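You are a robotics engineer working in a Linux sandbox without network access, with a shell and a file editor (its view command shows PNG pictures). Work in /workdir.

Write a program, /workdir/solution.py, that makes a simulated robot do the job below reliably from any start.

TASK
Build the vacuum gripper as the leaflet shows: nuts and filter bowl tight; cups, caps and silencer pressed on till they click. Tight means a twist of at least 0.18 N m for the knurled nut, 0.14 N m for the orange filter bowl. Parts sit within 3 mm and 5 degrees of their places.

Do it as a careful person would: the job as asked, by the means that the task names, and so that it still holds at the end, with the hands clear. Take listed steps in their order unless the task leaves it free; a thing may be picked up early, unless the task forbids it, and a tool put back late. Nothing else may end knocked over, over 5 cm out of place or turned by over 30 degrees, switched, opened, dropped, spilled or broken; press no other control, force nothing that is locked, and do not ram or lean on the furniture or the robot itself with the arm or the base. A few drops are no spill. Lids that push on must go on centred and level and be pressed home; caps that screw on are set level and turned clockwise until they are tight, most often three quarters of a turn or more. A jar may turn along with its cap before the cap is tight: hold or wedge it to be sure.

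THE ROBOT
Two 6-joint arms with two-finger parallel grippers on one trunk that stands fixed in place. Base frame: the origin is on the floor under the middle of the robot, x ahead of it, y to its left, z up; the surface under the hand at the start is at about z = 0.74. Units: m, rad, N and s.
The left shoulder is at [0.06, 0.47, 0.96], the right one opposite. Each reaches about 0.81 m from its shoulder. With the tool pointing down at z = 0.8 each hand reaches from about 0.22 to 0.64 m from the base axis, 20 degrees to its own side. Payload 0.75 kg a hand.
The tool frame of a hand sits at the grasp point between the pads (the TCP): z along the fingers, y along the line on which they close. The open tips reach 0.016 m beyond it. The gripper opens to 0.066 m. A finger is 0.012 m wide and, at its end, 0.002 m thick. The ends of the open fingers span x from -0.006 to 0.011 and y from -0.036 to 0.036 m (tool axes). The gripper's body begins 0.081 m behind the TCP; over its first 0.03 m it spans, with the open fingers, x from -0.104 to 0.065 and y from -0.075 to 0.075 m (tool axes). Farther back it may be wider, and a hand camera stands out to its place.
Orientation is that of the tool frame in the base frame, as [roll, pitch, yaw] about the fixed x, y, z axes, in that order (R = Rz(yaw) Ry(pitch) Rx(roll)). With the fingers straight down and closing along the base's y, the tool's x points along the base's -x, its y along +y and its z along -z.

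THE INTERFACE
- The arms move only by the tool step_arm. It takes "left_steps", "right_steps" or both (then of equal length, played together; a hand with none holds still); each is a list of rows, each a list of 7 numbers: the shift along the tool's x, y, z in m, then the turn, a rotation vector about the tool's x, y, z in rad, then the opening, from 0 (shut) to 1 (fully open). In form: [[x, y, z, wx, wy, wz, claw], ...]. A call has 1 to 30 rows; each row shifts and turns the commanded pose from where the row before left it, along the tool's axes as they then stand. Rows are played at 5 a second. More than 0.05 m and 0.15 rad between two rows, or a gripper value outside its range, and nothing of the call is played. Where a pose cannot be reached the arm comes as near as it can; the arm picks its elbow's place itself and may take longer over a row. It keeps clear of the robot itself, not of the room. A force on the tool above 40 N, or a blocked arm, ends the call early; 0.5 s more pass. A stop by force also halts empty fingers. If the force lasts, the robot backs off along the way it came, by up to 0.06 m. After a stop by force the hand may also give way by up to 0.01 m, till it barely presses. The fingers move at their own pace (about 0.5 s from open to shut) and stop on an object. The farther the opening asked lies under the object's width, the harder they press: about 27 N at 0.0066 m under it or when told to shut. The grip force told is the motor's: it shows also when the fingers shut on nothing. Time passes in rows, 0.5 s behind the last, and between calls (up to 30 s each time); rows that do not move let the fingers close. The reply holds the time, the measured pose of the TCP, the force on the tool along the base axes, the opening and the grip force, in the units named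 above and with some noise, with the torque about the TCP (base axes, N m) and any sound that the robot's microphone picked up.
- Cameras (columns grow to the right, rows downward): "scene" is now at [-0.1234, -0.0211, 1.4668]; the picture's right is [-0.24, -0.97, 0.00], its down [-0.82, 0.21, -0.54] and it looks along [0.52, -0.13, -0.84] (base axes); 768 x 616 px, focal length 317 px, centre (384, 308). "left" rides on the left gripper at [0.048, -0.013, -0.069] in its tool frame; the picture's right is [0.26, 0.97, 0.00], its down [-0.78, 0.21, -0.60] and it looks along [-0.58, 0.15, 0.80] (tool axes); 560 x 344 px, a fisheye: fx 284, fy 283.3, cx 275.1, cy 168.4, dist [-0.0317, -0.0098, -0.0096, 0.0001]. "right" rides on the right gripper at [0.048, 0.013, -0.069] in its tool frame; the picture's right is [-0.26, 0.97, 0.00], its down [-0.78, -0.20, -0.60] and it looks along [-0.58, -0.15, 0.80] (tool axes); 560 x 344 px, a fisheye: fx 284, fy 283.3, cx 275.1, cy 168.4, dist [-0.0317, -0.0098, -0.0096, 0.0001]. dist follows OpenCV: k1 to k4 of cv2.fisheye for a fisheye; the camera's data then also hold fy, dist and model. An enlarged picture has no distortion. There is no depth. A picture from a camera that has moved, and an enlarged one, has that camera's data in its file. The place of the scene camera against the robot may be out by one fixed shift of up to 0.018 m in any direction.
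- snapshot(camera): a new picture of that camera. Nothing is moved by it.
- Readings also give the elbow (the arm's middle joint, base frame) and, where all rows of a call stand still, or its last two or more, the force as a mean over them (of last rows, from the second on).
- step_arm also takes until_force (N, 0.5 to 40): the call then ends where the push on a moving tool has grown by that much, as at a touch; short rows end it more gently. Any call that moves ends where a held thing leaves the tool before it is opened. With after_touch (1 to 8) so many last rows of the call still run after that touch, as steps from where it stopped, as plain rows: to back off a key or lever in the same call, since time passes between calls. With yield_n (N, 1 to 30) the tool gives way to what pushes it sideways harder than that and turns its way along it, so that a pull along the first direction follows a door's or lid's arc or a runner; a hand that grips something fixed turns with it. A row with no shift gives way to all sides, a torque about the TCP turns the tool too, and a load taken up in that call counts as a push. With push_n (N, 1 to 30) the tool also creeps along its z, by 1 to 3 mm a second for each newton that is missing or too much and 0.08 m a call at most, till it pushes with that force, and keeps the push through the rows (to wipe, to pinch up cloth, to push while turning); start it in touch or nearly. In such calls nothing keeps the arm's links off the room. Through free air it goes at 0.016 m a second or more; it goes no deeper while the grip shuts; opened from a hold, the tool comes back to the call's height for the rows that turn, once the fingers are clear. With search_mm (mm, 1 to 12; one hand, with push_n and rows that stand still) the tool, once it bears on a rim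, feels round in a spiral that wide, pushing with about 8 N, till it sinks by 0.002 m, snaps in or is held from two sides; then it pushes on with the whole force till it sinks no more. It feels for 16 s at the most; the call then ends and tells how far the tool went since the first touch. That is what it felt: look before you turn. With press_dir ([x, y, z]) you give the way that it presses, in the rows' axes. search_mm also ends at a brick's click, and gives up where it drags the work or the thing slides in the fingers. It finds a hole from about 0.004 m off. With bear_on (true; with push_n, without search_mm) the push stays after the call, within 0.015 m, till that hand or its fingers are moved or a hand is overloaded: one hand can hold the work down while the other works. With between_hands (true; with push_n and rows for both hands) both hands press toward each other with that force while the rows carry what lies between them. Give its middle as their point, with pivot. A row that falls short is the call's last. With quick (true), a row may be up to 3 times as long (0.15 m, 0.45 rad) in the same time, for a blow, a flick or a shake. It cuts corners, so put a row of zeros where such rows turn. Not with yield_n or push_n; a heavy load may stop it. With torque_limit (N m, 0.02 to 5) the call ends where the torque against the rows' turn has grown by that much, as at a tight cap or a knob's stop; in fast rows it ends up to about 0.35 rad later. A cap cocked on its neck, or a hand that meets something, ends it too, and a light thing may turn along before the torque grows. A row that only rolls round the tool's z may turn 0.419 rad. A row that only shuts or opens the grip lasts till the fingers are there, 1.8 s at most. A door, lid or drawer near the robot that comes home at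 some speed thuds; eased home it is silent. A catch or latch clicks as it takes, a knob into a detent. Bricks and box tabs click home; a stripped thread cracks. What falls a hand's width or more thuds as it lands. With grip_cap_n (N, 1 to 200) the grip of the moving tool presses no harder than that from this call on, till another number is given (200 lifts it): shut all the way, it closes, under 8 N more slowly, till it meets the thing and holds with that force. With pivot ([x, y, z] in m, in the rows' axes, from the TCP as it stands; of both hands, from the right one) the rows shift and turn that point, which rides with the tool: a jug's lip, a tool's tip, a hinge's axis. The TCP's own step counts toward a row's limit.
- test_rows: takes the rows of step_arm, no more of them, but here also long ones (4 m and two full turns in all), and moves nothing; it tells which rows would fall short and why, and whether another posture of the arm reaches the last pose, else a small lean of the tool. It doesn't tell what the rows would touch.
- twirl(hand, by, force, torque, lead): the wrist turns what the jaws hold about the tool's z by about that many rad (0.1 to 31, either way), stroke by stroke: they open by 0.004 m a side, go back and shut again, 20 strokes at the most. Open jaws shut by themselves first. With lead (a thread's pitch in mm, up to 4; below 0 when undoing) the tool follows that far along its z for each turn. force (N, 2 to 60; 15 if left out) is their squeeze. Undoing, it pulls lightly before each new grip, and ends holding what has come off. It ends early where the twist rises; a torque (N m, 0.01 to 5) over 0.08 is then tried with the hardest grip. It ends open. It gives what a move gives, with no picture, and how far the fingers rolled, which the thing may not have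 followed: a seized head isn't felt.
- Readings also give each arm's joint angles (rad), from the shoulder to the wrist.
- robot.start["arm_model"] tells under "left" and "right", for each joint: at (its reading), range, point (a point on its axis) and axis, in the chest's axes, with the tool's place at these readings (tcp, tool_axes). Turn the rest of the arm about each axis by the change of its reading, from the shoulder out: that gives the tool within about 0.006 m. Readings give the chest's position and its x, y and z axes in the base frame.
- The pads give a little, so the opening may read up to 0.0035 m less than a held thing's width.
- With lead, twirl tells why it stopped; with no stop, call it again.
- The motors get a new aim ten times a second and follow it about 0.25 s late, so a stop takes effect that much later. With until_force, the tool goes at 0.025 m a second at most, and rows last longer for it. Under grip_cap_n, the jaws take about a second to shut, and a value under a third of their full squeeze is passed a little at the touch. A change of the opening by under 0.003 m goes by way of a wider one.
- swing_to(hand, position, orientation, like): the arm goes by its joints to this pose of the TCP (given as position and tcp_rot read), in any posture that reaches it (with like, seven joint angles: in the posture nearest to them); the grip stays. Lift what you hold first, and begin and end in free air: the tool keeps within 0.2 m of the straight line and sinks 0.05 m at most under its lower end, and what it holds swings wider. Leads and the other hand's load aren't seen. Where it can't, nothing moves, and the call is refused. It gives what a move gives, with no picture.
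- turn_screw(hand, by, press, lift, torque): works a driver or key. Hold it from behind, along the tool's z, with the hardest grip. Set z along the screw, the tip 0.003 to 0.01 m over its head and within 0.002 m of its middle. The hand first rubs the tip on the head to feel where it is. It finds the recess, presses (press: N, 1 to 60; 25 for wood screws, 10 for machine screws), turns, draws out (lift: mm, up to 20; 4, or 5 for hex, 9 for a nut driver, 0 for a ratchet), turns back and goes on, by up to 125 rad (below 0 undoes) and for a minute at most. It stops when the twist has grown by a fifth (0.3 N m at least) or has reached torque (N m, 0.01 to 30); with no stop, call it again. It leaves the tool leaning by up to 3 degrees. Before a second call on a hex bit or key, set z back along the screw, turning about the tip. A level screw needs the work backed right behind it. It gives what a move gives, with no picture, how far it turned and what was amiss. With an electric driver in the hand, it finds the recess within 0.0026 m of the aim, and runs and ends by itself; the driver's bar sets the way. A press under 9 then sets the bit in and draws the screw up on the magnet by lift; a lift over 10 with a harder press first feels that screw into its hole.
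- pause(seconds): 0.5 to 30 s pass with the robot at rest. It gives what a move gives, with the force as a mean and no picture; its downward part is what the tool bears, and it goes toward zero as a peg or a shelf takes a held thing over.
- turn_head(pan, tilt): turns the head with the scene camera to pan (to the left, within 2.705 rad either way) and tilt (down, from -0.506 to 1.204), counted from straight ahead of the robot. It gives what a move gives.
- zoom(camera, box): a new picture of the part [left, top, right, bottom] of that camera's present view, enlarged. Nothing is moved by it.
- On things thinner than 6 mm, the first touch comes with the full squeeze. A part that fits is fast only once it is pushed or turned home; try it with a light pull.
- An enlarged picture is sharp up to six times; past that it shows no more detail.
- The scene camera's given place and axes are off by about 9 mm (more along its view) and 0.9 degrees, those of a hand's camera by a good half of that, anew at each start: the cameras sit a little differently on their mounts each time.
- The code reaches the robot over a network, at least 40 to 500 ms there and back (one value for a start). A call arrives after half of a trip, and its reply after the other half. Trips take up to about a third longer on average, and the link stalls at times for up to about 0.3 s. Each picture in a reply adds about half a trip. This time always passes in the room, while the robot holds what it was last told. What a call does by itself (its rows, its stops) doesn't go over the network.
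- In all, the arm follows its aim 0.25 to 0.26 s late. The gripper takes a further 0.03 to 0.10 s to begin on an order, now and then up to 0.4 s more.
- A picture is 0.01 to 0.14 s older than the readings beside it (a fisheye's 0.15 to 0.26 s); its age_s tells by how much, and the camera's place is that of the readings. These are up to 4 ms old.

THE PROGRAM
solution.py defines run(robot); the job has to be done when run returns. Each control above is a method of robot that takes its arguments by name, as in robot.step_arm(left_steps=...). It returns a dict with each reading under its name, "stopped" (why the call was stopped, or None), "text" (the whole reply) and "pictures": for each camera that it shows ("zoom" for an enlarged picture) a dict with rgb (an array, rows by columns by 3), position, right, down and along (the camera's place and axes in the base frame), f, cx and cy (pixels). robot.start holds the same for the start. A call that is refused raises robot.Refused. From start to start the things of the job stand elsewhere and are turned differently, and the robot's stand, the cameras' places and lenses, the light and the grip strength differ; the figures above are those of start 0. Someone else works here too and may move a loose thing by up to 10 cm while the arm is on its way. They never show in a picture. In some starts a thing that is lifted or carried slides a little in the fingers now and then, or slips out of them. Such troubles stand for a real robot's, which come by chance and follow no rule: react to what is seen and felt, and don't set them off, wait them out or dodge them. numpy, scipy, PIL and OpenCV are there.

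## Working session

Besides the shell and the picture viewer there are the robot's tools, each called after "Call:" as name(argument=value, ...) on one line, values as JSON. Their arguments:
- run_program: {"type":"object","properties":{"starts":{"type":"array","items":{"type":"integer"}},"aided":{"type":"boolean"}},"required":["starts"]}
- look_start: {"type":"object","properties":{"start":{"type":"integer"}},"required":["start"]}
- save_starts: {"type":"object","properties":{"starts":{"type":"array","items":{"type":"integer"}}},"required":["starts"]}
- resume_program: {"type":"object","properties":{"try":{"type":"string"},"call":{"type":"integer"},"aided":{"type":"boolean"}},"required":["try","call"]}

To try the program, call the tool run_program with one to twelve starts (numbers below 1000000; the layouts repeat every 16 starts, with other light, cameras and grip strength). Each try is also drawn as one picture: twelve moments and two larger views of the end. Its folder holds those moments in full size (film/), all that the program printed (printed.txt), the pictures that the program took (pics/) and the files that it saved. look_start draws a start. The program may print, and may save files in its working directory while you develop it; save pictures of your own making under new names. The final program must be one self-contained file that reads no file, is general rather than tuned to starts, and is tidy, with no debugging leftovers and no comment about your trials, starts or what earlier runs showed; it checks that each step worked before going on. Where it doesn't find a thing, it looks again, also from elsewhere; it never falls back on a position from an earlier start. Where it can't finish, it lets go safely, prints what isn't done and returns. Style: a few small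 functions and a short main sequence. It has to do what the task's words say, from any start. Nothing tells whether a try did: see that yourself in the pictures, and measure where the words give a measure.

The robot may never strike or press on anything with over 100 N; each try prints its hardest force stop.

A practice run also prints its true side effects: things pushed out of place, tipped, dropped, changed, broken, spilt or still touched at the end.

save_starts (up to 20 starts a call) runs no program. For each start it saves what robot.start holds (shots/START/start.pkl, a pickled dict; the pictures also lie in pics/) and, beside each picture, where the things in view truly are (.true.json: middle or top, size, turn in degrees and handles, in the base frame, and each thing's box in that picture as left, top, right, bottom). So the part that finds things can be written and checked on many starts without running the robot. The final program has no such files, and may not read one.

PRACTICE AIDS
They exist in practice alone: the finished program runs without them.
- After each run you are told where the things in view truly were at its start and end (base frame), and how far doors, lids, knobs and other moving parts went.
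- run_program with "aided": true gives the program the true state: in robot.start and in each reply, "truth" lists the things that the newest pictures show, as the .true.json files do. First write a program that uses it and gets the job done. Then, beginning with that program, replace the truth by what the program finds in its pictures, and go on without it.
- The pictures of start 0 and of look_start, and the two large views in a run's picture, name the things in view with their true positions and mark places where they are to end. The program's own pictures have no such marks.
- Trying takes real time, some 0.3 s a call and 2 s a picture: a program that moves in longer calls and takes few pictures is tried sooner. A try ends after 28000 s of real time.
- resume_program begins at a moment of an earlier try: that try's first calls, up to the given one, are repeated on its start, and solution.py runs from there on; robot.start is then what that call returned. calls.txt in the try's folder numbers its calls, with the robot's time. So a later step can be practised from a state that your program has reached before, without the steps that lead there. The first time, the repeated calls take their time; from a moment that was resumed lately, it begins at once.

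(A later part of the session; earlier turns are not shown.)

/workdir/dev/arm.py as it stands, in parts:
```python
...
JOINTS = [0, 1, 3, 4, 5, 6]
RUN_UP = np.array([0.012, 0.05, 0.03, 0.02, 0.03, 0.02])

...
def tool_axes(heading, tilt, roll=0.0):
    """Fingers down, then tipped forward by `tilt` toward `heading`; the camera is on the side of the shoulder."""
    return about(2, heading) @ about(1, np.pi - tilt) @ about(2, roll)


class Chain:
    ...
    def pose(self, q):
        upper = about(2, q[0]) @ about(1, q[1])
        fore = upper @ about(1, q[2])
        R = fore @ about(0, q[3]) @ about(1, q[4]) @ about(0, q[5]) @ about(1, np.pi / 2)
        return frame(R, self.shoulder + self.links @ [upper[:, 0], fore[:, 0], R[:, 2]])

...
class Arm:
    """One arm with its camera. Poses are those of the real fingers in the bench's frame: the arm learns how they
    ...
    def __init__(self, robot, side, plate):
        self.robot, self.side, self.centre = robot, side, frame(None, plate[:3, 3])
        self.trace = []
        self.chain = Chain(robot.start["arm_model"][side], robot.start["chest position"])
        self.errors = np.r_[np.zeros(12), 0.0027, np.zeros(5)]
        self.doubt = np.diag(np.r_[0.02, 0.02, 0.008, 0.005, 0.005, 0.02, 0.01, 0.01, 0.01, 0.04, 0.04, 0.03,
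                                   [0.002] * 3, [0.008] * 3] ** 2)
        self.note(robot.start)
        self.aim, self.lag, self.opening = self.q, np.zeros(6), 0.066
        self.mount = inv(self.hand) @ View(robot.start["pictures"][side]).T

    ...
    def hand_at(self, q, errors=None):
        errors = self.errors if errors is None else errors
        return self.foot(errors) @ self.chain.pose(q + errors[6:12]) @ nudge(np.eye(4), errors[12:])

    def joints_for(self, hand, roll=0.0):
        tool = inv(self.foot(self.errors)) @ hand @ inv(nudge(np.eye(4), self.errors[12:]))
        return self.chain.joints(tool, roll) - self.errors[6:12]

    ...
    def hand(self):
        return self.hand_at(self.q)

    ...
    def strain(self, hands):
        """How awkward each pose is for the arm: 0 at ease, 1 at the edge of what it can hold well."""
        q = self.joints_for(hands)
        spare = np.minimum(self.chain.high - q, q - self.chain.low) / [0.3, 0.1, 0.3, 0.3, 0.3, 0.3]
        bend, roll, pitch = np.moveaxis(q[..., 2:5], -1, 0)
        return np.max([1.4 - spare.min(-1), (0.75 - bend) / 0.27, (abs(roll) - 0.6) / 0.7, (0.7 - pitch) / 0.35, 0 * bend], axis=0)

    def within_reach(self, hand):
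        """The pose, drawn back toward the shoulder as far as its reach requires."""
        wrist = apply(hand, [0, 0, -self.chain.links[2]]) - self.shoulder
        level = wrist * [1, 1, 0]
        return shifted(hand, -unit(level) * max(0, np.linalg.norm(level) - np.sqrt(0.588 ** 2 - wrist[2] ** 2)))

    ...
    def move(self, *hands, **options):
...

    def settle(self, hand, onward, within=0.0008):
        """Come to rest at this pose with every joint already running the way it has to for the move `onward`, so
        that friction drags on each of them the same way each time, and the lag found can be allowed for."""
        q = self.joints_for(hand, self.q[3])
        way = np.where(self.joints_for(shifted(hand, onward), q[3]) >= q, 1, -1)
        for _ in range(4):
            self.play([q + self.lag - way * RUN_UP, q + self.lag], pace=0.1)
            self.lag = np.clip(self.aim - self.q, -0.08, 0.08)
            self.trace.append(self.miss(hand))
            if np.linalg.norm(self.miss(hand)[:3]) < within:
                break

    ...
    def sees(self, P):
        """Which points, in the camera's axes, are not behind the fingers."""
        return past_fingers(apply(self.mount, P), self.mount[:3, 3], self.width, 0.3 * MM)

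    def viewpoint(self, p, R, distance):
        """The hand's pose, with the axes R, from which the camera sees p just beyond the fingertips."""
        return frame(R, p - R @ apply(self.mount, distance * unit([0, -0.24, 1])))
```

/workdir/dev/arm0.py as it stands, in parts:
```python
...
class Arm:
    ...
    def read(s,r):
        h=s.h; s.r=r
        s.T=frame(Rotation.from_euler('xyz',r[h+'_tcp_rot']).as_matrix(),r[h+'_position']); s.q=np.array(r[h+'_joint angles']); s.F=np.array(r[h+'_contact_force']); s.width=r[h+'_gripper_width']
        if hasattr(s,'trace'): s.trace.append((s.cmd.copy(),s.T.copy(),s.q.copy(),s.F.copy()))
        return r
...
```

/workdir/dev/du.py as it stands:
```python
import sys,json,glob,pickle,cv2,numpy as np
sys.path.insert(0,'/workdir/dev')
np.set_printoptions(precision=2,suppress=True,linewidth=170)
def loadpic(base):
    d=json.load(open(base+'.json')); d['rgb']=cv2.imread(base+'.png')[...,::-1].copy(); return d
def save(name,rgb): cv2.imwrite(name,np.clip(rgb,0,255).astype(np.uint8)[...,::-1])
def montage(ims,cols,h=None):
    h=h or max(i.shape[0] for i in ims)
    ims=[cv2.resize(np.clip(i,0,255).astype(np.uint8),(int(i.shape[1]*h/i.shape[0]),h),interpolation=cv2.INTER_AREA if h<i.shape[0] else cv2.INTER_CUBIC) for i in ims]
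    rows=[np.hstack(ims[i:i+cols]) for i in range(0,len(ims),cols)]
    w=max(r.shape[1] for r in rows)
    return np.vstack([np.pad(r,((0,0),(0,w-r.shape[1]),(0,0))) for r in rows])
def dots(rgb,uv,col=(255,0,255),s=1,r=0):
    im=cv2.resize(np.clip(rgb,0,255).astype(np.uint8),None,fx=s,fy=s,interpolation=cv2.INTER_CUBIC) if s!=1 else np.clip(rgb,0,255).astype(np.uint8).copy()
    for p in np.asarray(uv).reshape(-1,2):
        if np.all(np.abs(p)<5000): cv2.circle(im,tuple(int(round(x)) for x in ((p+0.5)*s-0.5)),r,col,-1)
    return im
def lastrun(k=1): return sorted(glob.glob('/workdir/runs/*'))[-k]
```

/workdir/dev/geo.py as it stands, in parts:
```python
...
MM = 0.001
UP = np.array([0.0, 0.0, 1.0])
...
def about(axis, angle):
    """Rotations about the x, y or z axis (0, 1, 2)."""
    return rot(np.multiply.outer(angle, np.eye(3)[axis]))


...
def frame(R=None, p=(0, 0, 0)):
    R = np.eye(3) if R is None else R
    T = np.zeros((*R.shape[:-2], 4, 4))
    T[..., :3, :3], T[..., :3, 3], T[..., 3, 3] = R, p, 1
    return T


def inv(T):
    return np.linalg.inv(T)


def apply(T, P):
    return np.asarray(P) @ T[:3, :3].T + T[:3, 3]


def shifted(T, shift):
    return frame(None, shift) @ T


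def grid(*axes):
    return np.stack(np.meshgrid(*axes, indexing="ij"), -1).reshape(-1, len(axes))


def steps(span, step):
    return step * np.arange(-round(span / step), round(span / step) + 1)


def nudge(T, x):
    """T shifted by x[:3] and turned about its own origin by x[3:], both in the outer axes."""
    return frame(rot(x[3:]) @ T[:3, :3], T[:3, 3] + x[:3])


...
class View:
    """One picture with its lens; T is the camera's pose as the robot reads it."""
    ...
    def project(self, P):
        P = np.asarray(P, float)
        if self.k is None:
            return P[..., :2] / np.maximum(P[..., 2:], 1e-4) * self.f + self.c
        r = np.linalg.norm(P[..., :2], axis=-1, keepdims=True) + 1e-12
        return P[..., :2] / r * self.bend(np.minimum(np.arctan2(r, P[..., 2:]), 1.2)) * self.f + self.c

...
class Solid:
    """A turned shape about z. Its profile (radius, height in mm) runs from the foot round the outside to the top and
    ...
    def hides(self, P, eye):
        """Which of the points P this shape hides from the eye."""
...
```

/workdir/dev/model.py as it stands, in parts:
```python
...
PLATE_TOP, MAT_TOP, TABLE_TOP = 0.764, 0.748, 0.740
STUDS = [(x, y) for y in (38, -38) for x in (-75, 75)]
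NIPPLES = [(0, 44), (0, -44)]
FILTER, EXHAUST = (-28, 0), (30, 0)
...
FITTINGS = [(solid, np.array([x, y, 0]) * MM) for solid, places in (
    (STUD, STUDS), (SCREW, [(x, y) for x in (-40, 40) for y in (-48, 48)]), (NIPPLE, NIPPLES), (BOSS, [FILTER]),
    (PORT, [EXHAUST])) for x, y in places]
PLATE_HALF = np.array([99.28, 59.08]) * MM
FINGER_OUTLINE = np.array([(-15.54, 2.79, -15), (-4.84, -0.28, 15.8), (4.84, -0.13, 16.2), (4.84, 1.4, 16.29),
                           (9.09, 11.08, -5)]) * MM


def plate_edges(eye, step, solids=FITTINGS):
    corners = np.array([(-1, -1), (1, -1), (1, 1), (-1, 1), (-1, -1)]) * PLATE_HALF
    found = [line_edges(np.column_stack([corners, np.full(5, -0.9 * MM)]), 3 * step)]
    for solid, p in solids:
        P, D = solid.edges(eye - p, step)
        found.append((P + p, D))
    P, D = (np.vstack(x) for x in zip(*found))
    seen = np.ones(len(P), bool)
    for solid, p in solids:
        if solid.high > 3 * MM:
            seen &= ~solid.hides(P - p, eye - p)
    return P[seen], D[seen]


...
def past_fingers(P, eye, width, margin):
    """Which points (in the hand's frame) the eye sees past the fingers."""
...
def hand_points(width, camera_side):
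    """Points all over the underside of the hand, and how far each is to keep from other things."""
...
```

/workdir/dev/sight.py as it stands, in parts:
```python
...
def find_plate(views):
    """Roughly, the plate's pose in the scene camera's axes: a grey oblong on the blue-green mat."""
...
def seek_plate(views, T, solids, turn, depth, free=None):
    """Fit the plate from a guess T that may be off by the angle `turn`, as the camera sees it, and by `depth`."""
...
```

View /tmp/a.png

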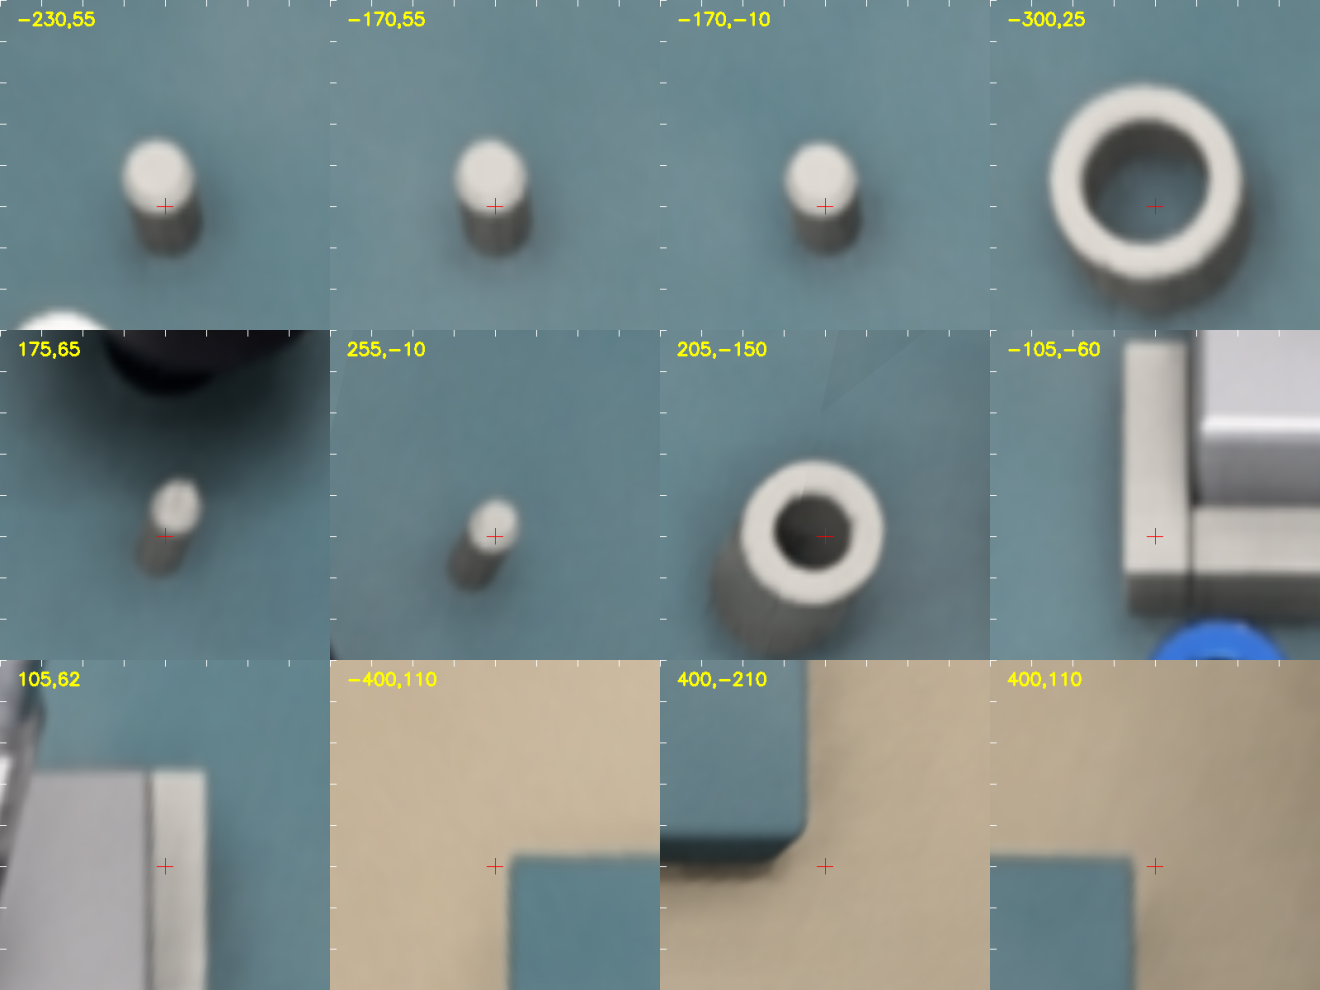

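```bash
cd /workdir/dev
python3 - <<'E'
s=open('model.py').read()
s=s.replace("""PLATE_HALF = np.array([99.28, 59.08]) * MM
""","""PLATE_HALF = np.array([99.28, 59.08]) * MM
MAT_MIDDLE, MAT_HALF = np.array([0, -47.5]) * MM, np.array([398, 158.5]) * MM
PEGS = np.array([(x, y, 4.2, 6) for x in (-230, -170) for y in (53, -11)] + [(-300, 23.5, 11.5, 6), (200, -156, 8.5, 10)]
                + [(x, y, 3, 7) for x in (174.5, 252) for y in (63, -13.5)]) * MM
PAD = 10.5 * MM
""")
s=s.replace("""

def plate_edges(""",'''

class Kind:
    """A kind of part: its shape, the height at which to hold it, its seats on the plate, the height of its foot where
    it meets its fitting and where it is home, and how it is made fast."""

    def __init__(self, name, solid, hold, seats, entry, home, finish):
        self.name, self.solid, self.hold, self.finish = name, solid, hold * MM, finish
        self.seats, self.way_in = [np.array([x, y, home]) * MM for x, y in seats], (entry - home) * MM
        self.width = 2 * solid.radius


CARTRIDGE = Kind("filter cartridge", Solid([(0, 0), (6, 0), (7, 1), (7, 25), (6, 26), (0, 26)], faint=(1, 4)),
                 19, [FILTER], 8, 0.2, "set")
BOWL = Kind("filter bowl", Solid([(14, 0), (17.4, 0), (17.4, 12), (17, 12), (17, 31), (14, 33), (0, 33), (0, 30), (14, 30)],
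                                 faint=(3, 8)), 22, [FILTER], 26, 0, "screw")
SPACER = Kind("spacer", Solid([(5.3, 0), (9.4, 0), (9.4, 15.6), (9, 16), (5.75, 16), (5.3, 15.5)], faint=(0, 2, 5)),
              10, STUDS, 40, 0, "set")
NUT = Kind("nut", Solid([(5.2, 0), (8, 0), (8, 3), (13.25, 3), (13.25, 12), (5.2, 12)], faint=(0, 1, 2)),
           8.5, STUDS, 40, 16, "screw")
CAP = Kind("cap", Solid([(4.45, 0), (7.95, 0), (7.95, 14.5), (6.45, 16), (0, 16), (0, 10), (4.45, 10)], faint=(6,)),
           10, NIPPLES, 13, 4, "click")
SILENCER = Kind("silencer", Solid([(0, 0), (3.7, 0), (3.7, 8), (7, 8), (8, 9.4), (8, 33.8), (6.55, 36), (0, 36)], faint=(2, 3)),
                26, [EXHAUST], 10.5, 2.5, "click")
CUP = Kind("cup", Solid([(4.2, 0), (8, 0), (8.65, 0.7), (8.65, 9.4), (18, 12.9), (18, 14), (12, 17.7), (20, 24.6), (20, 26),
                         (18.9, 26), (11, 19.5), (3.65, 18)], faint=(1, 9)), 24, STUDS, 40, 30, "click")
KINDS = [CARTRIDGE, BOWL, SPACER, NUT, CAP, SILENCER, CUP]


def plate_edges(''',1)
open('model.py','w').write(s)

s=open('arm.py').read()
s=s.replace('''    def settle(self''','''    def raised(self, hand, by=None):
        """The pose lifted by so much, or else to the height at which the hand and its load clear everything."""
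        return self.within_reach(shifted(hand, UP * (max(0, SAFE_HEIGHT - hand[2, 3]) if by is None else by)))

    def travel(self, goal):
        """Up, across and down to the goal."""
        start, end = (self.joints_for(self.raised(hand)) for hand in (self.hand, goal))
        across = np.linspace(start, end, int(np.abs(end - start).max() / 0.15) + 2)
        self.move(self.raised(self.hand, np.clip(SAFE_HEIGHT - self.hand[2, 3], 0, 0.04)),
                  *(self.raised(self.hand_at(q)) for q in across), goal)
        self.lag = np.clip(self.aim - self.q, -0.08, 0.08)

    def settle(self''')
s=s.replace("RUN_UP =","SAFE_HEIGHT = 0.885\nRUN_UP =")
s=s.replace("        self.trace = []\n","        self.trace, self.load, self.held = [], None, None\n")
s=s.replace('''        """Which points, in the camera's axes, are not behind the fingers."""
        return past_fingers(apply(self.mount, P), self.mount[:3, 3], self.width, 0.3 * MM)
''','''        """Which points, in the camera's axes, are not behind the fingers."""
        return past_fingers(apply(self.mount, P), self.mount[:3, 3], self.width, 0.3 * MM)

    def sees_past_load(self, P):
        if self.load is None:
            return self.sees(P)
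        eye = inv(self.held) @ self.mount
        return self.sees(P) & ~self.load.kind.solid.hides(apply(eye, P), eye[:3, 3])
''')
open('arm.py','w').write(s)
E
cat > bench.py <<'E'
from arm import *

# ---------------------------------------------------------------- what is on the bench

TURNS = np.arange(0, 2 * np.pi, np.pi / 24)


class Part:
    def __init__(self, kind, pose):
        self.kind, self.pose = kind, pose

    @property
    def middle(self):
        return apply(self.pose, self.kind.solid.middle)

    def post(self):
        """The upright cylinder that holds the part: x, y, radius, top."""
        solid, cos = self.kind.solid, abs(self.pose[2, 2])
        sin = np.sqrt(max(0, 1 - cos ** 2))
        return [*self.middle[:2], min(solid.reach, solid.radius + sin * solid.high / 2),
                self.middle[2] + cos * solid.high / 2 + sin * solid.radius]


def grasps(kind, leans):
    """Poses of the hand in a part's frame, for each lean of the fingers to its axis and each turn about it."""
    R = tool_axes(TURNS, np.array(leans)[..., None])
    return frame(R, UP * kind.hold - PAD * R[..., 2])


class Bench:
    def __init__(self):
        self.plate, self.loose, self.fitted = None, [], []

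    def solids(self):
        return FITTINGS + [(part.kind.solid, (inv(self.plate) @ part.pose)[:3, 3]) for part in self.fitted]

    def floor(self, P):
        local = apply(inv(self.plate), P)[..., :2]
        return np.where((np.abs(local) < PLATE_HALF + 0.01).all(-1), PLATE_TOP,
                        np.where((np.abs(local - MAT_MIDDLE) < MAT_HALF + 0.002).all(-1), MAT_TOP, TABLE_TOP))

    def posts(self, but=None):
        """Everything that stands up, as upright cylinders: x, y, radius, top."""
        posts = [[*apply(self.plate, p)[:2], solid.radius, PLATE_TOP + solid.high] for solid, p in FITTINGS if solid.high > 0.003]
        posts += [[*apply(self.plate, [x, y, 0])[:2], radius, MAT_TOP + high] for x, y, radius, high in PEGS]
        return np.array(posts + [part.post() for part in self.loose + self.fitted if part is not but])

    def room(self, hands, points, margins, but=None):
        """For each pose of the hand, by how much its points keep more than their margins from everything."""
        P = np.einsum("nij,pj->npi", hands[:, :3, :3], points) + hands[:, None, :3, 3]
        n, p = np.nonzero(P[..., 2] < 0.84)
        P, margins, room = P[n, p], margins[p], np.full(len(hands), 0.02)
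        np.minimum.at(room, n, P[:, 2] - self.floor(P) - margins + 0.002)
        for x, y, radius, top in self.posts(but):
            near = (P[:, 2] < top + 0.03) & (np.abs(P[:, 0] - x) < radius + 0.03) & (np.abs(P[:, 1] - y) < radius + 0.03)
            beside = np.hypot(P[near, 0] - x, P[near, 1] - y) - radius - 0.002
            np.minimum.at(room, n[near], np.maximum(beside, P[near, 2] - top) - margins[near])
        return room

    def cost(self, arm, hands, width, but=None):
        """How unhandy each pose is; infinite where the arm cannot take it or the hand has no room."""
        flat = hands.reshape(-1, 4, 4)
        cost = np.maximum(arm.strain(flat), arm.strain(shifted(flat, 0.035 * UP)))
        able = (cost < 1) & (flat[:, 2, 2] < -0.5)
        room = self.room(flat[able], *hand_points(width, np.sign(arm.mount[1, 3])), but)
        cost[~able] = np.inf
        cost[able] = np.where(room > 0, cost[able] ** 2 + 2 * np.exp(-room / 0.003), np.inf)
        return cost.reshape(hands.shape[:-2])
E
cat > /tmp/t.py <<'E'
import sys,time; sys.path.insert(0,'/workdir/dev')
from du import *
from bench import *
class R: pass
np.set_printoptions(linewidth=200)
NAMES={k.name.split()[-1]:k for k in KINDS}
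for s in range(16):
    r=R(); r.start=pickle.load(open(f'/workdir/shots/{s}/start.pkl','rb'))
    v=View(r.start['pictures']['scene'])
    t=json.load(open(glob.glob(f'/workdir/shots/{s}/pics/*scene.true.json')[0])); t=t['things'] if isinstance(t,dict) else t
    T=v.T@find_plate([v]); print(s,T[:2,3],np.degrees(np.arctan2(T[1,0],T[0,0])))
E
python3 /tmp/t.py; grep -h "cal \|^plate [0-9]" ../runs/015*/log.txt | cut -c1-120
```

```text
0 [ 0.56 -0.15] -89.99999999999999
1 [ 0.54 -0.04] -89.99999999999999
2 [ 0.46 -0.09] -89.99999999999999
3 [ 0.51 -0.03] -89.99999999999999
4 [ 0.53 -0.19] -89.99999999999999
5 [ 0.49 -0.11] -89.99999999999999
6 [ 0.49 -0.07] -89.99999999999999
7 [ 0.45 -0.02] -89.99999999999999
8 [ 0.49 -0.09] -89.99999999999999
9 [ 0.49 -0.18] -89.99999999999999
10 [ 0.49 -0.08] -89.99999999999999
11 [ 0.51 -0.13] -101.45915590261646
12 [ 0.5  -0.08] -89.99999999999999
13 [ 0.5  -0.01] -89.99999999999999
14 [ 0.48 -0.07] -89.99999999999999
15 [0.49 0.04] -89.99999999999999
plate 0.8328981 [ 0.49 -0.09  0.78]
cal [  8.59 -28.71  -3.33  -2.29  -0.03  -9.57  -6.55  -3.24  -0.75  69.98  14.6   14.59   3.18   0.31  -1.17   4.44   0
cal [  5.08 -18.85  -0.26   4.12   2.51  -5.87  -2.98   7.87   0.47  17.08  24.05  46.16   3.08  -0.45  -1.53  -2.09   5
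plate 0.8514685 [ 0.51 -0.07  0.78]
cal [ 17.48   4.34  -4.39  -2.03   1.61  28.26   5.01  -0.37  -2.17 -55.86   2.01  -0.48   3.35   0.21  -0.83   1.35   7
cal [ 22.16  -2.19  -2.43   1.85   2.06  15.66   6.31   4.6   -5.48 -16.61   0.31 -32.96   3.61  -0.1   -1.66  -1.52   3
plate 0.83930093 [ 0.49 -0.07  0.78]
cal [15.83 -4.83 -1.81  4.05  5.79  0.25 -2.29 -2.44 -5.35 47.17 31.    7.78  3.53  0.23 -0.08 -6.22  4.04  0.46]
cal [ 9.55 -0.69 -1.33  0.67 -0.44 -2.38  0.34  0.6   0.23 11.86 25.93 -0.35  3.32 -0.18  0.76  2.2   3.82  0.  ]
plate 0.880399 [ 0.49 -0.17  0.78]
cal [  5.42  -7.25  -1.35  -1.94  -1.05  -8.29  -4.52  -0.81   4.05  34.14 -19.34 -80.72   3.32   0.51  -0.77  -0.46   0
cal [  2.73  -5.97  -1.76   1.16   1.98 -11.47  -1.88   5.28  -6.2   21.94   1.58  -4.04   3.32  -0.17  -1.64  -3.17   3
```

```bash
cd /workdir/dev && sed -i 's/self.errors = np.r_\[np.zeros(12), 0.0027, np.zeros(5)\]/self.errors = np.r_[np.zeros(12), 0.0033, 0, -0.001, np.zeros(3)]/' arm.py && cat > plan.py <<'E'
from bench import *

# ---------------------------------------------------------------- choosing holds

LEANS = steps(2.4, 0.1)
JAW_ROOM = 0.014


def hold_costs(bench, arm, part, pose, leans=LEANS, jaw_room=JAW_ROOM):
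    """The hand's poses round the part at this pose, by lean and turn, and how unhandy each is."""
    hands = pose @ grasps(part.kind, leans)
    cost = bench.cost(arm, hands, part.kind.width + jaw_room, part)
    return hands, cost + 2 * (1 + hands[..., 2, 2]) + 6 * hands[..., 2, 1] ** 2


def lean_costs(bench, part, pose, jaw_room=JAW_ROOM):
    """For each arm and lean, the cost of the handiest hold on the part at this pose."""
    return np.array([hold_costs(bench, arm, part, pose, LEANS, jaw_room)[1].min(1) for arm in bench.arms])


def free_spots(bench, part):
    """Clear places on the mat: one handy for each arm and one for both."""
    spots = apply(bench.plate, grid(steps(0.36, 0.01), MAT_MIDDLE[1] + steps(0.12, 0.01), [MAT_TOP - PLATE_TOP]))
    posts = bench.posts(part)
    clear = (np.linalg.norm(spots[:, None, :2] - posts[:, :2], axis=2) - posts[:, 2]).min(1)
    clear = np.minimum(clear, (np.abs(apply(inv(bench.plate), spots)[:, :2]) - PLATE_HALF - 0.01).max(1))
    crowded = 8 * np.maximum(0, 0.055 + part.kind.solid.radius - clear)
    left, right = (np.linalg.norm((spots - arm.shoulder)[:, :2], axis=1) for arm in bench.arms)
    return [spots[(crowded + off).argmin()] for off in (np.maximum(left, right), abs(left - 0.46), abs(right - 0.46))]


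def resting(kind, tilt, heading, spot):
    """The pose of a part that rests at this tilt with its middle over the spot."""
    R = about(2, heading) @ about(1, tilt)
    r, z = kind.solid.profile.T
    return frame(R, spot - R @ kind.solid.middle * [1, 1, 0] - UP * (z * np.cos(tilt) - r * np.sin(tilt)).min())


def next_move(bench, part, seat):
    """The first of the moves that bring the part to its seat: cost of them all, arm, lean and where to put it."""
    here, poses, costs = lean_costs(bench, part, part.pose), [seat], [lean_costs(bench, part, seat, 0.008)]
    onward = [0.0]
    for tilt, headings in ((None, []), (0, [0]), (part.kind.lying, TURNS[::4])):
        for spot in free_spots(bench, part) if len(headings) else []:
            for heading in headings:
                poses.append(resting(part.kind, tilt, heading, spot))
                costs.append(lean_costs(bench, part, poses[-1]))
        onward = np.r_[0, np.full(len(poses) - 1, np.inf)]
        between = (np.array(costs)[:, None] + costs).min((2, 3)) + 3
        for _ in range(3):
            onward = np.minimum(onward, (between + onward).min(1))
        total = here + costs + onward[:, None, None]
        if np.isfinite(total.min()):
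            place, arm, lean = np.unravel_index(total.argmin(), total.shape)
            return total.min(), bench.arms[arm], LEANS[lean], poses[place]
    return np.inf, None, None, None
E
python3 - <<'E'
s=open('model.py').read()
s=s.replace("def __init__(self, name, solid, hold, seats, entry, home, finish):","def __init__(self, name, solid, hold, seats, entry, home, finish, lying=90):")
s=s.replace("self.width = 2 * solid.radius","self.width, self.lying = 2 * solid.radius, np.radians(lying)")
s=s.replace('24, STUDS, 40, 30, "click")','24, STUDS, 40, 30, "click", lying=54)')
open('model.py','w').write(s)
E
cat > feas.py <<'E'
import sys,time; sys.path.insert(0,'/workdir/dev')
from du import *
from plan import *
class R: pass
NAMES={k.name.split()[-1]:k for k in KINDS}
def fake(s):
    r=R(); r.start=pickle.load(open(f'/workdir/shots/{s}/start.pkl','rb'))
    v=View(r.start['pictures']['scene'])
    t=json.load(open(glob.glob(f'/workdir/shots/{s}/pics/*scene.true.json')[0])); t=t['things'] if isinstance(t,dict) else t
    T=v.T@find_plate([v]); b=Bench(); b.plate=frame(about(2,-np.pi/2),T[:3,3]+[0.0,0.005,0])
    b.arms=[Arm(r,h,b.plate) for h in ('left','right')]
    for x in t:
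        k=NAMES[x['name'].split()[-1]]; Rm=about(2,np.radians(x['yaw']-90))@about(1,np.radians(x['tilt'])); b.loose.append(Part(k,frame(Rm,x['centre']-Rm@k.solid.middle)))
    return b
if __name__=='__main__':
  for s in map(int,sys.argv[1:]):
    b=fake(s); out=[]; t0=time.time()
    for k in KINDS:
        seats=sorted((b.plate@frame(None,p) for p in k.seats),key=lambda T:-min(np.linalg.norm(T[:3,3]-a.shoulder) for a in b.arms))
        for seat in seats:
            parts=[p for p in b.loose if p.kind is k]
            if not parts: continue
            txt=''
            m=min(((*next_move(b,p,seat),p) for p in parts),key=lambda m:m[0]); p=m[-1]
            for _ in range(4):
                if m[1] is None: txt+='NONE'+str(lean_costs(b,p,seat,.008).min(1))+str(lean_costs(b,p,p.pose).min(1))+str(p.middle); break
                txt+=f'{m[1].side[0]}{m[2]:.1f}'; p.pose=m[3]
                if m[3] is seat: txt+=f'({m[0]:.1f})'; break
                txt+='>'; m=next_move(b,p,seat)
            p.pose=seat; b.loose.remove(p); b.fitted.append(p); out.append(k.name[-4:]+':'+txt)
    print(s,b.plate[:2,3],round(time.time()-t0),' '.join(out),flush=True)
E
(python3 feas.py 0 1 2 3 4 5 6 7 > /tmp/f1.txt 2>&1 &  python3 feas.py 8 9 10 11 12 13 14 15 > /tmp/f2.txt 2>&1; wait); cat /tmp/f1.txt /tmp/f2.txt
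```

```text
0 [ 0.56 -0.15] 64 idge:l-0.1>r-0.3(0.8) bowl:l-0.2>r-0.4(0.6) acer:r-0.4(1.9) acer:r-0.2(0.9) acer:r0.7(2.4) acer:l0.2>r-0.3(1.2) nut:r0.5(1.8) nut:l-0.7(2.4) nut:NONE[ inf 0.37][inf inf][ 0.64 -0.12  0.75] nut:NONE[ inf 0.32][inf inf][ 0.64 -0.17  0.75] cap:r-0.3(1.4) cap:r0.0(1.0) cup:r-0.5(0.6) cup:r-0.3(0.2) cup:r-0.2(0.1) cup:r0.3(0.2)
1 [ 0.54 -0.03] 56 idge:r0.5(1.2) bowl:l-0.5(1.0) acer:l-0.5(1.6) acer:l0.0>r-0.7(3.0) acer:l-0.3(1.1) acer:l-2.2>l0.8(3.2) nut:l-0.5(1.9) nut:r-0.3(1.3) nut:l-0.3(1.3) nut:l0.8(3.0) cap:r-0.6(2.1) cap:r-0.2(1.3) cup:l-0.6(0.7) cup:r-0.4(0.3) cup:r-0.6(0.7) cup:NONE[1.01 0.02][inf inf][ 0.65 -0.05  0.76]
2 [ 0.46 -0.09] 19 idge:l0.5(1.2) bowl:r-0.3(0.5) acer:r-0.3(1.3) acer:l-0.2(0.9) acer:r0.8(3.3) acer:l0.8(3.3) nut:l-0.4(0.9) nut:l-0.2(1.1) nut:l0.0>r0.0(0.9) nut:l0.8(3.9) cap:r-0.1(1.1) cap:r-0.1(1.1) cup:r0.4(0.3) cup:r-0.2(0.1) cup:r0.0(0.0) cup:r0.6(0.9)
3 [ 0.51 -0.02] 30 idge:l0.4(1.0) bowl:l0.4(0.6) acer:l0.4(1.3) acer:r-0.2(1.0) acer:l-0.1(0.7) acer:r0.5(2.5) nut:l0.4(1.5) nut:r0.4(1.5) nut:l-0.1(0.9) nut:l-0.7(2.4) cap:r-0.5(1.8) cap:NONE[0.93 0.75][inf inf][ 0.6  -0.04  0.76] cup:l-0.4(0.5) cup:r0.3(0.2) cup:r0.5(0.6) cup:r0.0(0.0)
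4 [ 0.53 -0.19] 42 idge:l-0.3>r-0.1(0.6) bowl:r0.0(0.2) acer:r-0.3(1.1) acer:r0.0(0.7) acer:l-0.1>r-0.1(0.8) acer:l-0.3>r-0.1(0.8) nut:r-0.3(1.3) nut:r-0.1(0.9) nut:r-0.7(2.7) nut:l0.0>r0.0(0.8) cap:r-0.1(1.1) cap:NONE[inf 0.7][inf inf][ 0.57 -0.17  0.76] cup:r-0.3(0.2) cup:r0.0(0.0) cup:r0.0(0.0) cup:r0.0(0.0)
5 [ 0.49 -0.1 ] 51 idge:l0.6(1.6) bowl:l-0.6(1.2) acer:l-0.6(1.8) acer:l-0.3(1.2) acer:l0.3>r-0.1(0.7) acer:NONE[inf 0.3][inf inf][0.45 0.01 0.76] nut:r0.4(1.5) nut:l-0.3(1.4) nut:r0.5(1.9) nut:l-0.3>r0.0(0.9) cap:r-0.2(1.2) cap:r0.0(1.0) cup:r0.4(0.4) cup:r0.2(0.1) cup:r0.0(0.0) cup:r-0.3(0.3)
6 [ 0.49 -0.07] 17 idge:l0.5(1.3) bowl:r-0.3(0.4) acer:l0.5(1.5) acer:l-0.2(1.0) acer:l0.5>r0.1(0.7) acer:l-0.8(3.3) nut:l0.5(1.7) nut:l-0.2(1.2) nut:r-0.1(0.9) nut:r0.7(2.6) cap:r-0.3(1.4) cap:r0.0(1.0) cup:r-0.5(0.7) cup:r-0.3(0.2) cup:r-0.1(0.0) cup:r1.0(1.3)
7 [ 0.45 -0.01] 38 idge:l-0.2(0.6) bowl:l-0.2(0.3) acer:l-0.1(0.8) acer:r0.1(0.7) acer:l0.0(0.6) acer:r0.0(0.6) nut:l-0.1(1.0) nut:l0.7(2.6) nut:l-0.4(2.7) nut:NONE[0.61 0.32][inf inf][0.56 0.13 0.75] cap:r-0.3(1.4) cap:NONE[0.74 0.7 ][inf inf][ 0.56 -0.03  0.75] cup:l-0.2(0.1) cup:r-0.1(0.0) cup:r0.4(0.3) cup:r0.0(0.0)
8 [ 0.49 -0.08] 18 idge:r-0.3(0.9) bowl:r-0.2(0.3) acer:l0.5(1.1) acer:l-0.3(1.1) acer:r0.5(1.5) acer:r0.5(1.6) nut:r-0.5(1.7) nut:r-0.2(1.1) nut:l0.0>r0.0(0.8) nut:l-0.8(3.4) cap:r-0.2(1.3) cap:l-0.5(2.0) cup:r0.5(0.5) cup:r0.3(0.2) cup:r-0.1(0.0) cup:r-0.2(1.8)
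9 [ 0.49 -0.18] 55 idge:r0.0(0.4) bowl:r0.6(1.1) acer:r-0.2(0.9) acer:r-0.2(1.0) acer:l0.0>r0.0(0.6) acer:l-2.1>r0.8(2.6) nut:r-0.2(1.1) nut:r-0.4(1.6) nut:l0.0>r0.0(0.8) nut:l0.0>r0.0(0.8) cap:r0.0(1.0) cap:r-0.2(1.2) cup:r-0.2(0.1) cup:r0.0(0.0) cup:r0.0(0.0) cup:r-0.1(0.0)
10 [ 0.49 -0.08] 35 idge:l-0.5(1.3) bowl:l-0.7(2.9) acer:l0.5(1.5) acer:r-0.2(0.9) acer:r0.2(0.9) acer:l-0.8(3.3) nut:r-0.5(1.7) nut:l-0.2(1.2) nut:l0.0>r-0.1(1.0) nut:l-0.8(3.2) cap:r-0.2(1.3) cap:r-1.9>r-0.7(3.1) cup:r0.5(0.5) cup:r0.3(0.2) cup:r-0.1(0.0) cup:r0.0(0.0)
11 [ 0.51 -0.12] 45 idge:l0.7(2.8) bowl:l-0.7(1.8) acer:r-0.4(1.3) acer:l0.5(1.5) acer:r0.5(1.5) acer:l0.0>r-0.2(0.9) nut:r0.4(1.0) nut:r-0.1(1.0) nut:l0.0>r-0.2(1.1) nut:NONE[ inf 0.32][inf inf][ 0.58 -0.01  0.75] cap:r-0.2(1.2) cap:r0.0(1.0) cup:r-0.4(0.4) cup:r-0.2(0.1) cup:r0.0(0.0) cup:r-0.1(0.3)
12 [ 0.5  -0.07] 45 idge:l0.6(1.5) bowl:r-0.3(0.4) acer:l-0.5(1.7) acer:l0.3(1.1) acer:r-0.1(0.7) acer:r-0.3(1.1) nut:l-0.5(1.9) nut:l-0.3(1.3) nut:l0.0>r-0.1(0.9) nut:NONE[1.89 0.32][inf inf][0.61 0.2  0.75] cap:r-0.3(1.4) ncer:r0.1(0.1) cup:r-0.6(0.7) cup:l0.3(0.2) cup:r-0.1(0.0) cup:r0.0(0.0)
13 [ 0.5 -0. ] 14 idge:l-0.3(0.8) bowl:l-0.3(0.4) acer:l0.3(1.1) acer:r-0.2(1.0) acer:l0.0(0.6) acer:l0.6(1.9) nut:l0.3(1.3) nut:l0.8(3.7) nut:l0.0(0.8) nut:l-0.6(2.0) cap:r-0.5(1.9) cap:r-0.2(1.2) cup:l0.4(0.3) cup:r-0.3(0.2) cup:r-0.6(0.7) cup:r0.0(0.0)
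14 [ 0.48 -0.06] 56 idge:l-0.4(1.2) bowl:l-0.5(0.8) acer:l0.4(1.3) acer:l-0.1(0.9) acer:l-0.1>r0.0(0.6) acer:NONE[1.45 0.3 ][inf inf][ 0.57 -0.    0.76] nut:l0.4(1.5) nut:l-0.2(1.1) nut:r-0.2(1.1) nut:l-0.7(2.6) cap:r-0.3(1.4) cap:r0.0(1.0) cup:l0.5(0.6) cup:r-0.3(0.2) cup:r-0.1(0.0) cup:r-0.1(0.0)
15 [0.49 0.05] 16 idge:l-0.1(0.5) bowl:l-0.4(0.6) acer:l0.6(1.9) acer:l-0.3(1.2) acer:l-0.1(0.7) acer:l0.0(0.7) nut:r0.4(1.5) nut:l-0.4(1.5) nut:l-0.1(0.9) nut:l0.6(1.6) cap:l-0.3(1.6) cap:r0.4(1.6) cup:r-0.4(0.3) cup:r-0.2(0.1) cup:l-0.1(0.1) cup:r-0.7(1.1)
```

```bash
cd /workdir/dev && cat > trueplates.py <<'E'
import sys,time; sys.path.insert(0,'/workdir/dev')
from du import *
from plan import *
from scipy.optimize import least_squares
out={}
for s in range(16):
    st=pickle.load(open(f'/workdir/shots/{s}/start.pkl','rb')); v=View(st['pictures']['scene'])
    t=json.load(open(glob.glob(f'/workdir/shots/{s}/pics/*scene.true.json')[0])); t=t['things'] if isinstance(t,dict) else t
    P=np.array([x['centre'] for x in t]); uv=np.array([[(x['box'][0]+x['box'][2])/2-.5,(x['box'][1]+x['box'][3])/2-.5] for x in t])
    r=least_squares(lambda x:np.r_[(v.project(apply(inv(nudge(v.T,x)),P))-uv).ravel(),x/np.r_[[.03]*3,[.03]*3]],np.zeros(6),loss='soft_l1'); eye=nudge(v.T,r.x)
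    W=v.T@find_plate([v]); W=frame(about(2,-np.pi/2),W[:3,3]); T,sh,_=seek_plate([v],inv(v.T)@W,FITTINGS,0.02,0.025); W=eye@T
    d=W[:3,3]-eye[:3,3]; p=eye[:3,3]+d*(PLATE_TOP-eye[2,3])/d[2]; yaw=np.arctan2(W[1,0],W[0,0]); out[s]=frame(about(2,yaw),p)
    print(s,round(float(sh),2),np.round(p*1000),round(np.degrees(yaw),1),np.abs(r.fun).mean().round(2))
pickle.dump(out,open('trueplates.pkl','wb'))
E
python3 trueplates.py
sed -i "s/b.plate=frame(about(2,-np.pi\/2),T\[:3,3\]+\[0.0,0.005,0\])/b.plate=pickle.load(open('\/workdir\/dev\/trueplates.pkl','rb'))[s]/" feas.py
(python3 feas.py 0 1 3 4 5  > /tmp/f1.txt 2>&1 &  python3 feas.py 7 11 12 14 > /tmp/f2.txt 2>&1; wait); cat /tmp/f1.txt /tmp/f2.txt
```

```text
0 0.81 [ 534. -170.  764.] -90.1 0.33
1 0.79 [534. -20. 764.] -90.3 0.34
Traceback (most recent call last):
  File "/workdir/dev/feas.py", line 17, in <module>
    b=fake(s); out=[]; t0=time.time()
  File "/workdir/dev/feas.py", line 10, in fake
    T=v.T@find_plate([v]); b=Bench(); b.plate=pickle.load(open('/workdir/dev/trueplates.pkl','rb'))[s]
                                                          ~~~~^^^^^^^^^^^^^^^^^^^^^^^^^^^^^^^^^^^^
FileNotFoundError: [Errno 2] No such file or directory: '/workdir/dev/trueplates.pkl'
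Traceback (most recent call last):
  File "/workdir/dev/feas.py", line 17, in <module>
    b=fake(s); out=[]; t0=time.time()
  File "/workdir/dev/feas.py", line 10, in fake
    T=v.T@find_plate([v]); b=Bench(); b.plate=pickle.load(open('/workdir/dev/trueplates.pkl','rb'))[s]
                                                          ~~~~^^^^^^^^^^^^^^^^^^^^^^^^^^^^^^^^^^^^
FileNotFoundError: [Errno 2] No such file or directory: '/workdir/dev/trueplates.pkl'Traceback (most recent call last):
  File "/workdir/dev/trueplates.py", line 9, in <module>
    P=np.array([x['centre'] for x in t]); uv=np.array([[(x['box'][0]+x['box'][2])/2-.5,(x['box'][1]+x['box'][3])/2-.5] for x in t])
                                                         ~^^^^^^^
KeyError: 'box'
```

```bash
cd /workdir/dev && sed -i "s/    P=np.array(\[x\['centre'\]/    t=[x for x in t if 'box' in x]; P=np.array([x['centre']/" trueplates.py && python3 trueplates.py
(python3 feas.py 0 1 3 4 5  > /tmp/f1.txt 2>&1 &  python3 feas.py 7 11 12 14 > /tmp/f2.txt 2>&1; wait); cat /tmp/f1.txt /tmp/f2.txt
```

```text
0 0.81 [ 534. -170.  764.] -90.1 0.33
1 0.79 [534. -20. 764.] -90.3 0.34
2 0.83 [484. -69. 764.] -89.6 0.38
3 0.79 [483. -20. 764.] -89.1 0.32
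4 0.74 [ 484. -170.  764.] -89.7 0.39
5 0.79 [ 484. -121.  764.] -89.9 0.3
6 0.81 [485. -70. 764.] -90.1 0.31
7 0.82 [435. -20. 764.] -90.4 0.42
8 0.6 [475. -70. 764.] -89.6 0.28
9 0.8 [ 484. -169.  764.] -90.1 0.38
10 0.7 [484. -70. 764.] -89.5 0.36
11 0.75 [ 484. -120.  764.] -90.1 0.35
12 0.76 [483. -70. 764.] -89.5 0.35
13 0.82 [483. -20. 764.] -90.1 0.28
14 0.79 [483. -70. 764.] -90.2 0.32
15 0.68 [473.  29. 764.] -89.6 0.36
0 [ 0.53 -0.17] 23 idge:l-0.2>r-0.3(0.8) bowl:l-0.2>r-0.4(0.6) acer:r-0.4(1.3) acer:r-0.1(0.7) acer:r0.7(2.4) acer:l-0.2>r-0.3(1.1) nut:r-0.4(1.5) nut:r-0.4(1.5) nut:r0.6(2.9) nut:l0.0>r0.0(0.8) cap:r-0.2(1.2) cap:r0.0(1.0) cup:r0.4(0.3) cup:r-0.1(0.0) cup:r0.0(0.0) cup:r-0.3(0.2)
1 [ 0.53 -0.02] 66 idge:l0.5(1.2) bowl:l0.5(0.8) acer:l-0.5(1.5) acer:l0.0>r-0.5(1.8) acer:l-0.3(1.1) acer:l-2.2>r0.9(2.6) nut:l0.5(1.7) nut:r0.4(1.5) nut:l-0.2(1.1) nut:l0.7(2.7) cap:r-0.6(2.2) cap:r-0.3(1.4) cup:l0.5(0.5) cup:r-0.4(0.3) cup:r0.6(0.8) cup:NONE[0.81 0.02][inf inf][ 0.65 -0.05  0.76]
3 [ 0.48 -0.02] 15 idge:l0.3(0.8) bowl:l0.3(0.5) acer:l-0.3(1.1) acer:r-0.2(0.9) acer:l0.0(0.6) acer:r-0.4(1.3) nut:l-0.3(1.3) nut:r-0.4(1.5) nut:l0.0(0.8) nut:l0.6(2.0) cap:r-0.4(1.7) cap:r-0.5(2.6) cup:l-0.4(0.5) cup:r-0.2(0.1) cup:r-0.5(0.5) cup:r0.0(0.0)
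4 [ 0.48 -0.17] 27 idge:l-0.3>r-0.1(0.5) bowl:r0.0(0.2) acer:r-0.2(0.9) acer:r0.0(0.7) acer:l0.0>r0.0(0.6) acer:l-0.3>r0.0(0.6) nut:r-0.2(1.1) nut:r-0.1(0.9) nut:r-0.7(2.7) nut:l0.0>r0.0(0.8) cap:r0.0(1.0) cap:r-0.1(1.2) cup:r-0.2(0.1) cup:r0.0(0.0) cup:r0.0(0.0) cup:r0.0(0.0)
5 [ 0.48 -0.12] 19 idge:l-0.6(2.2) bowl:l0.7(1.4) acer:r-0.3(1.1) acer:l0.4(1.0) acer:l0.0>r-0.1(0.7) acer:l0.3>r-0.1(0.7) nut:r-0.3(1.3) nut:l0.4(1.5) nut:r0.6(2.1) nut:l0.0>r0.0(0.9) cap:r-0.1(1.1) cap:r0.0(1.0) cup:r-0.4(0.3) cup:r-0.1(0.0) cup:r0.0(0.0) cup:r-0.3(0.3)
7 [ 0.43 -0.02] 57 idge:l-0.2(0.6) bowl:l-0.2(0.3) acer:l-0.1(0.7) acer:r0.0(0.6) acer:l0.0(0.6) acer:r0.0(0.6) nut:l-0.1(0.9) nut:l0.7(2.5) nut:l-0.4(2.1) nut:NONE[0.61 0.32][inf inf][0.56 0.13 0.75] cap:r-0.2(1.3) cap:r-0.4(2.9) cup:l-0.2(0.1) cup:r0.0(0.0) cup:r-0.3(0.3) cup:r0.0(0.0)
11 [ 0.48 -0.12] 23 idge:l0.7(2.3) bowl:l0.7(1.5) acer:r-0.3(1.1) acer:l0.4(1.3) acer:r0.5(1.5) acer:l0.0>r-0.1(0.8) nut:r-0.3(1.3) nut:r-0.1(0.9) nut:l0.0>r-0.1(0.9) nut:l0.8>r-0.1(0.9) cap:r-0.1(1.1) cap:r0.0(1.0) cup:r-0.4(0.3) cup:r-0.1(0.0) cup:r0.0(0.0) cup:r-0.2(0.1)
12 [ 0.48 -0.07] 17 idge:l0.5(1.2) bowl:r-0.2(0.3) acer:l-0.4(1.5) acer:l-0.2(0.9) acer:r0.0(0.6) acer:r-0.3(1.1) nut:l-0.4(1.7) nut:l-0.2(1.1) nut:l0.0>r0.0(0.8) nut:l-0.8(2.8) cap:r-0.3(1.4) ncer:r0.0(0.1) cup:l0.5(0.5) cup:r0.3(0.2) cup:r-0.1(0.0) cup:r0.0(0.0)
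14 [ 0.48 -0.07] 50 idge:l-0.5(1.2) bowl:l0.5(0.8) acer:l-0.4(1.5) acer:l-0.2(0.9) acer:l-0.1>r0.0(0.6) acer:NONE[1.76 0.3 ][inf inf][ 0.57 -0.    0.76] nut:l-0.5(1.7) nut:l-0.2(1.1) nut:r0.0(0.8) nut:l-0.8(2.9) cap:r-0.3(1.4) cap:r0.0(1.0) cup:r0.5(0.6) cup:r0.3(0.2) cup:r-0.1(0.0) cup:l-0.8(1.7)
```

```bash
cd /workdir/dev && cat > /tmp/t.py <<'E'
import sys; sys.path.insert(0,'/workdir/dev')
from feas import *
for s,xy in ((1,(0.65,-0.05)),(7,(0.56,0.13)),(14,(0.57,0.0))):
    b=fake(s); p=min(b.loose,key=lambda p:np.linalg.norm(p.middle[:2]-xy)); print(s,p.kind.name,apply(inv(b.plate),p.middle)*1000,p.pose[:3,2],[(q.kind.name,np.round(apply(inv(b.plate),q.middle)*1000).tolist()) for q in b.loose if 0<np.linalg.norm(q.middle-p.middle)<0.07])
    for a in b.arms:
        H=(p.pose@grasps(p.kind,LEANS)).reshape(-1,4,4); st=np.maximum(a.strain(H),a.strain(shifted(H,.035*UP))); ok=(st<1.35)&(H[:,2,2]<-0.3)
        pts,m=hand_points(p.kind.width+JAW_ROOM,np.sign(a.mount[1,3])); room=np.full(len(H),-1.); room[ok]=b.room(H[ok],pts,m,p)
        for lim in (1,1.35):
            i=np.where(st<lim,room,-1).argmax(); each=np.array([b.room(H[i:i+1],pts[k:k+1],m[k:k+1],p)[0] for k in range(len(pts))]); k=each.argmin()
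            print('  ',a.side,lim,'room',round(room[i]*1000,1),'lean',LEANS[i//48].round(1),'strain',st[i].round(2),'q',a.joints_for(H[i]),'pt',pts[k]*1000,'at',apply(inv(b.plate)@H[i],pts[k])*1000)
E
python3 /tmp/t.py
```

```text
1 cup [ 33.72 112.72  -3.  ] [0. 0. 1.] []
   left 1 room -1000.0 lean -2.4 strain 9.09 q [-0.83  0.37  0.   -0.65 -2.48 -1.  ] pt [-106.  -20. -150.] at [  66.79   97.85 -181.95]
   left 1.35 room -1000.0 lean -2.4 strain 9.09 q [-0.83  0.37  0.   -0.65 -2.48 -1.  ] pt [-106.  -20. -150.] at [  66.79   97.85 -181.95]
   right 1 room 1.7 lean -0.7 strain 0.91 q [ 0.57 -0.2   0.51  0.28  0.59  2.72] pt [-28.2 -32.5 -68. ] at [64.   39.62 49.87]
   right 1.35 room 5.8 lean -0.7 strain 1.24 q [ 0.6  -0.22  0.55  0.1   0.55  3.  ] pt [-28.2 -32.5 -68. ] at [54.2  36.3  49.87]
7 nut [-152.88  121.39  -14.  ] [-0.03 -0.6   0.8 ] []
   left 1 room -0.1 lean -1.0 strain 0.99 q [-0.47 -0.22  0.49 -0.38  1.28 -1.79] pt [-4.9  19.95 16.3 ] at [-156.96  101.49  -17.56]
   left 1.35 room -0.1 lean -1.0 strain 0.99 q [-0.47 -0.22  0.49 -0.38  1.28 -1.79] pt [-4.9  19.95 16.3 ] at [-156.96  101.49  -17.56]
   right 1 room -1000.0 lean -2.4 strain 7.92 q [ 0.87  0.5   0.   -0.06 -1.99 -2.52] pt [ -35.    -21.33 -210.  ] at [-166.08  100.64 -234.84]
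   right 1.35 room -1000.0 lean -2.4 strain 7.92 q [ 0.87  0.5   0.   -0.06 -1.99 -2.52] pt [ -35.    -21.33 -210.  ] at [-166.08  100.64 -234.84]
14 spacer [-66.    91.33  -8.  ] [0. 0. 1.] []
   left 1 room 1.1 lean 0.7 strain 0.98 q [-0.84 -0.2   0.53  0.55  0.68 -0.87] pt [  9.61 -28.53  -7.54] at [-44.41  64.72   1.61]
   left 1.35 room 1.1 lean 0.7 strain 0.98 q [-0.84 -0.2   0.53  0.55  0.68 -0.87] pt [  9.61 -28.53  -7.54] at [-44.41  64.72   1.61]
   right 1 room -6.4 lean 0.7 strain 0.52 q [ 0.65 -0.24  0.63  0.55  0.62 -0.85] pt [ 6.92 22.4   6.08] at [-68.02  67.58  -7.08]
   right 1.35 room -3.6 lean 0.8 strain 1.31 q [ 0.89 -0.16  0.51 -0.82  0.78  1.27] pt [ 13.42  22.1  -45.  ] at [-83.58  40.37  23.04]
```

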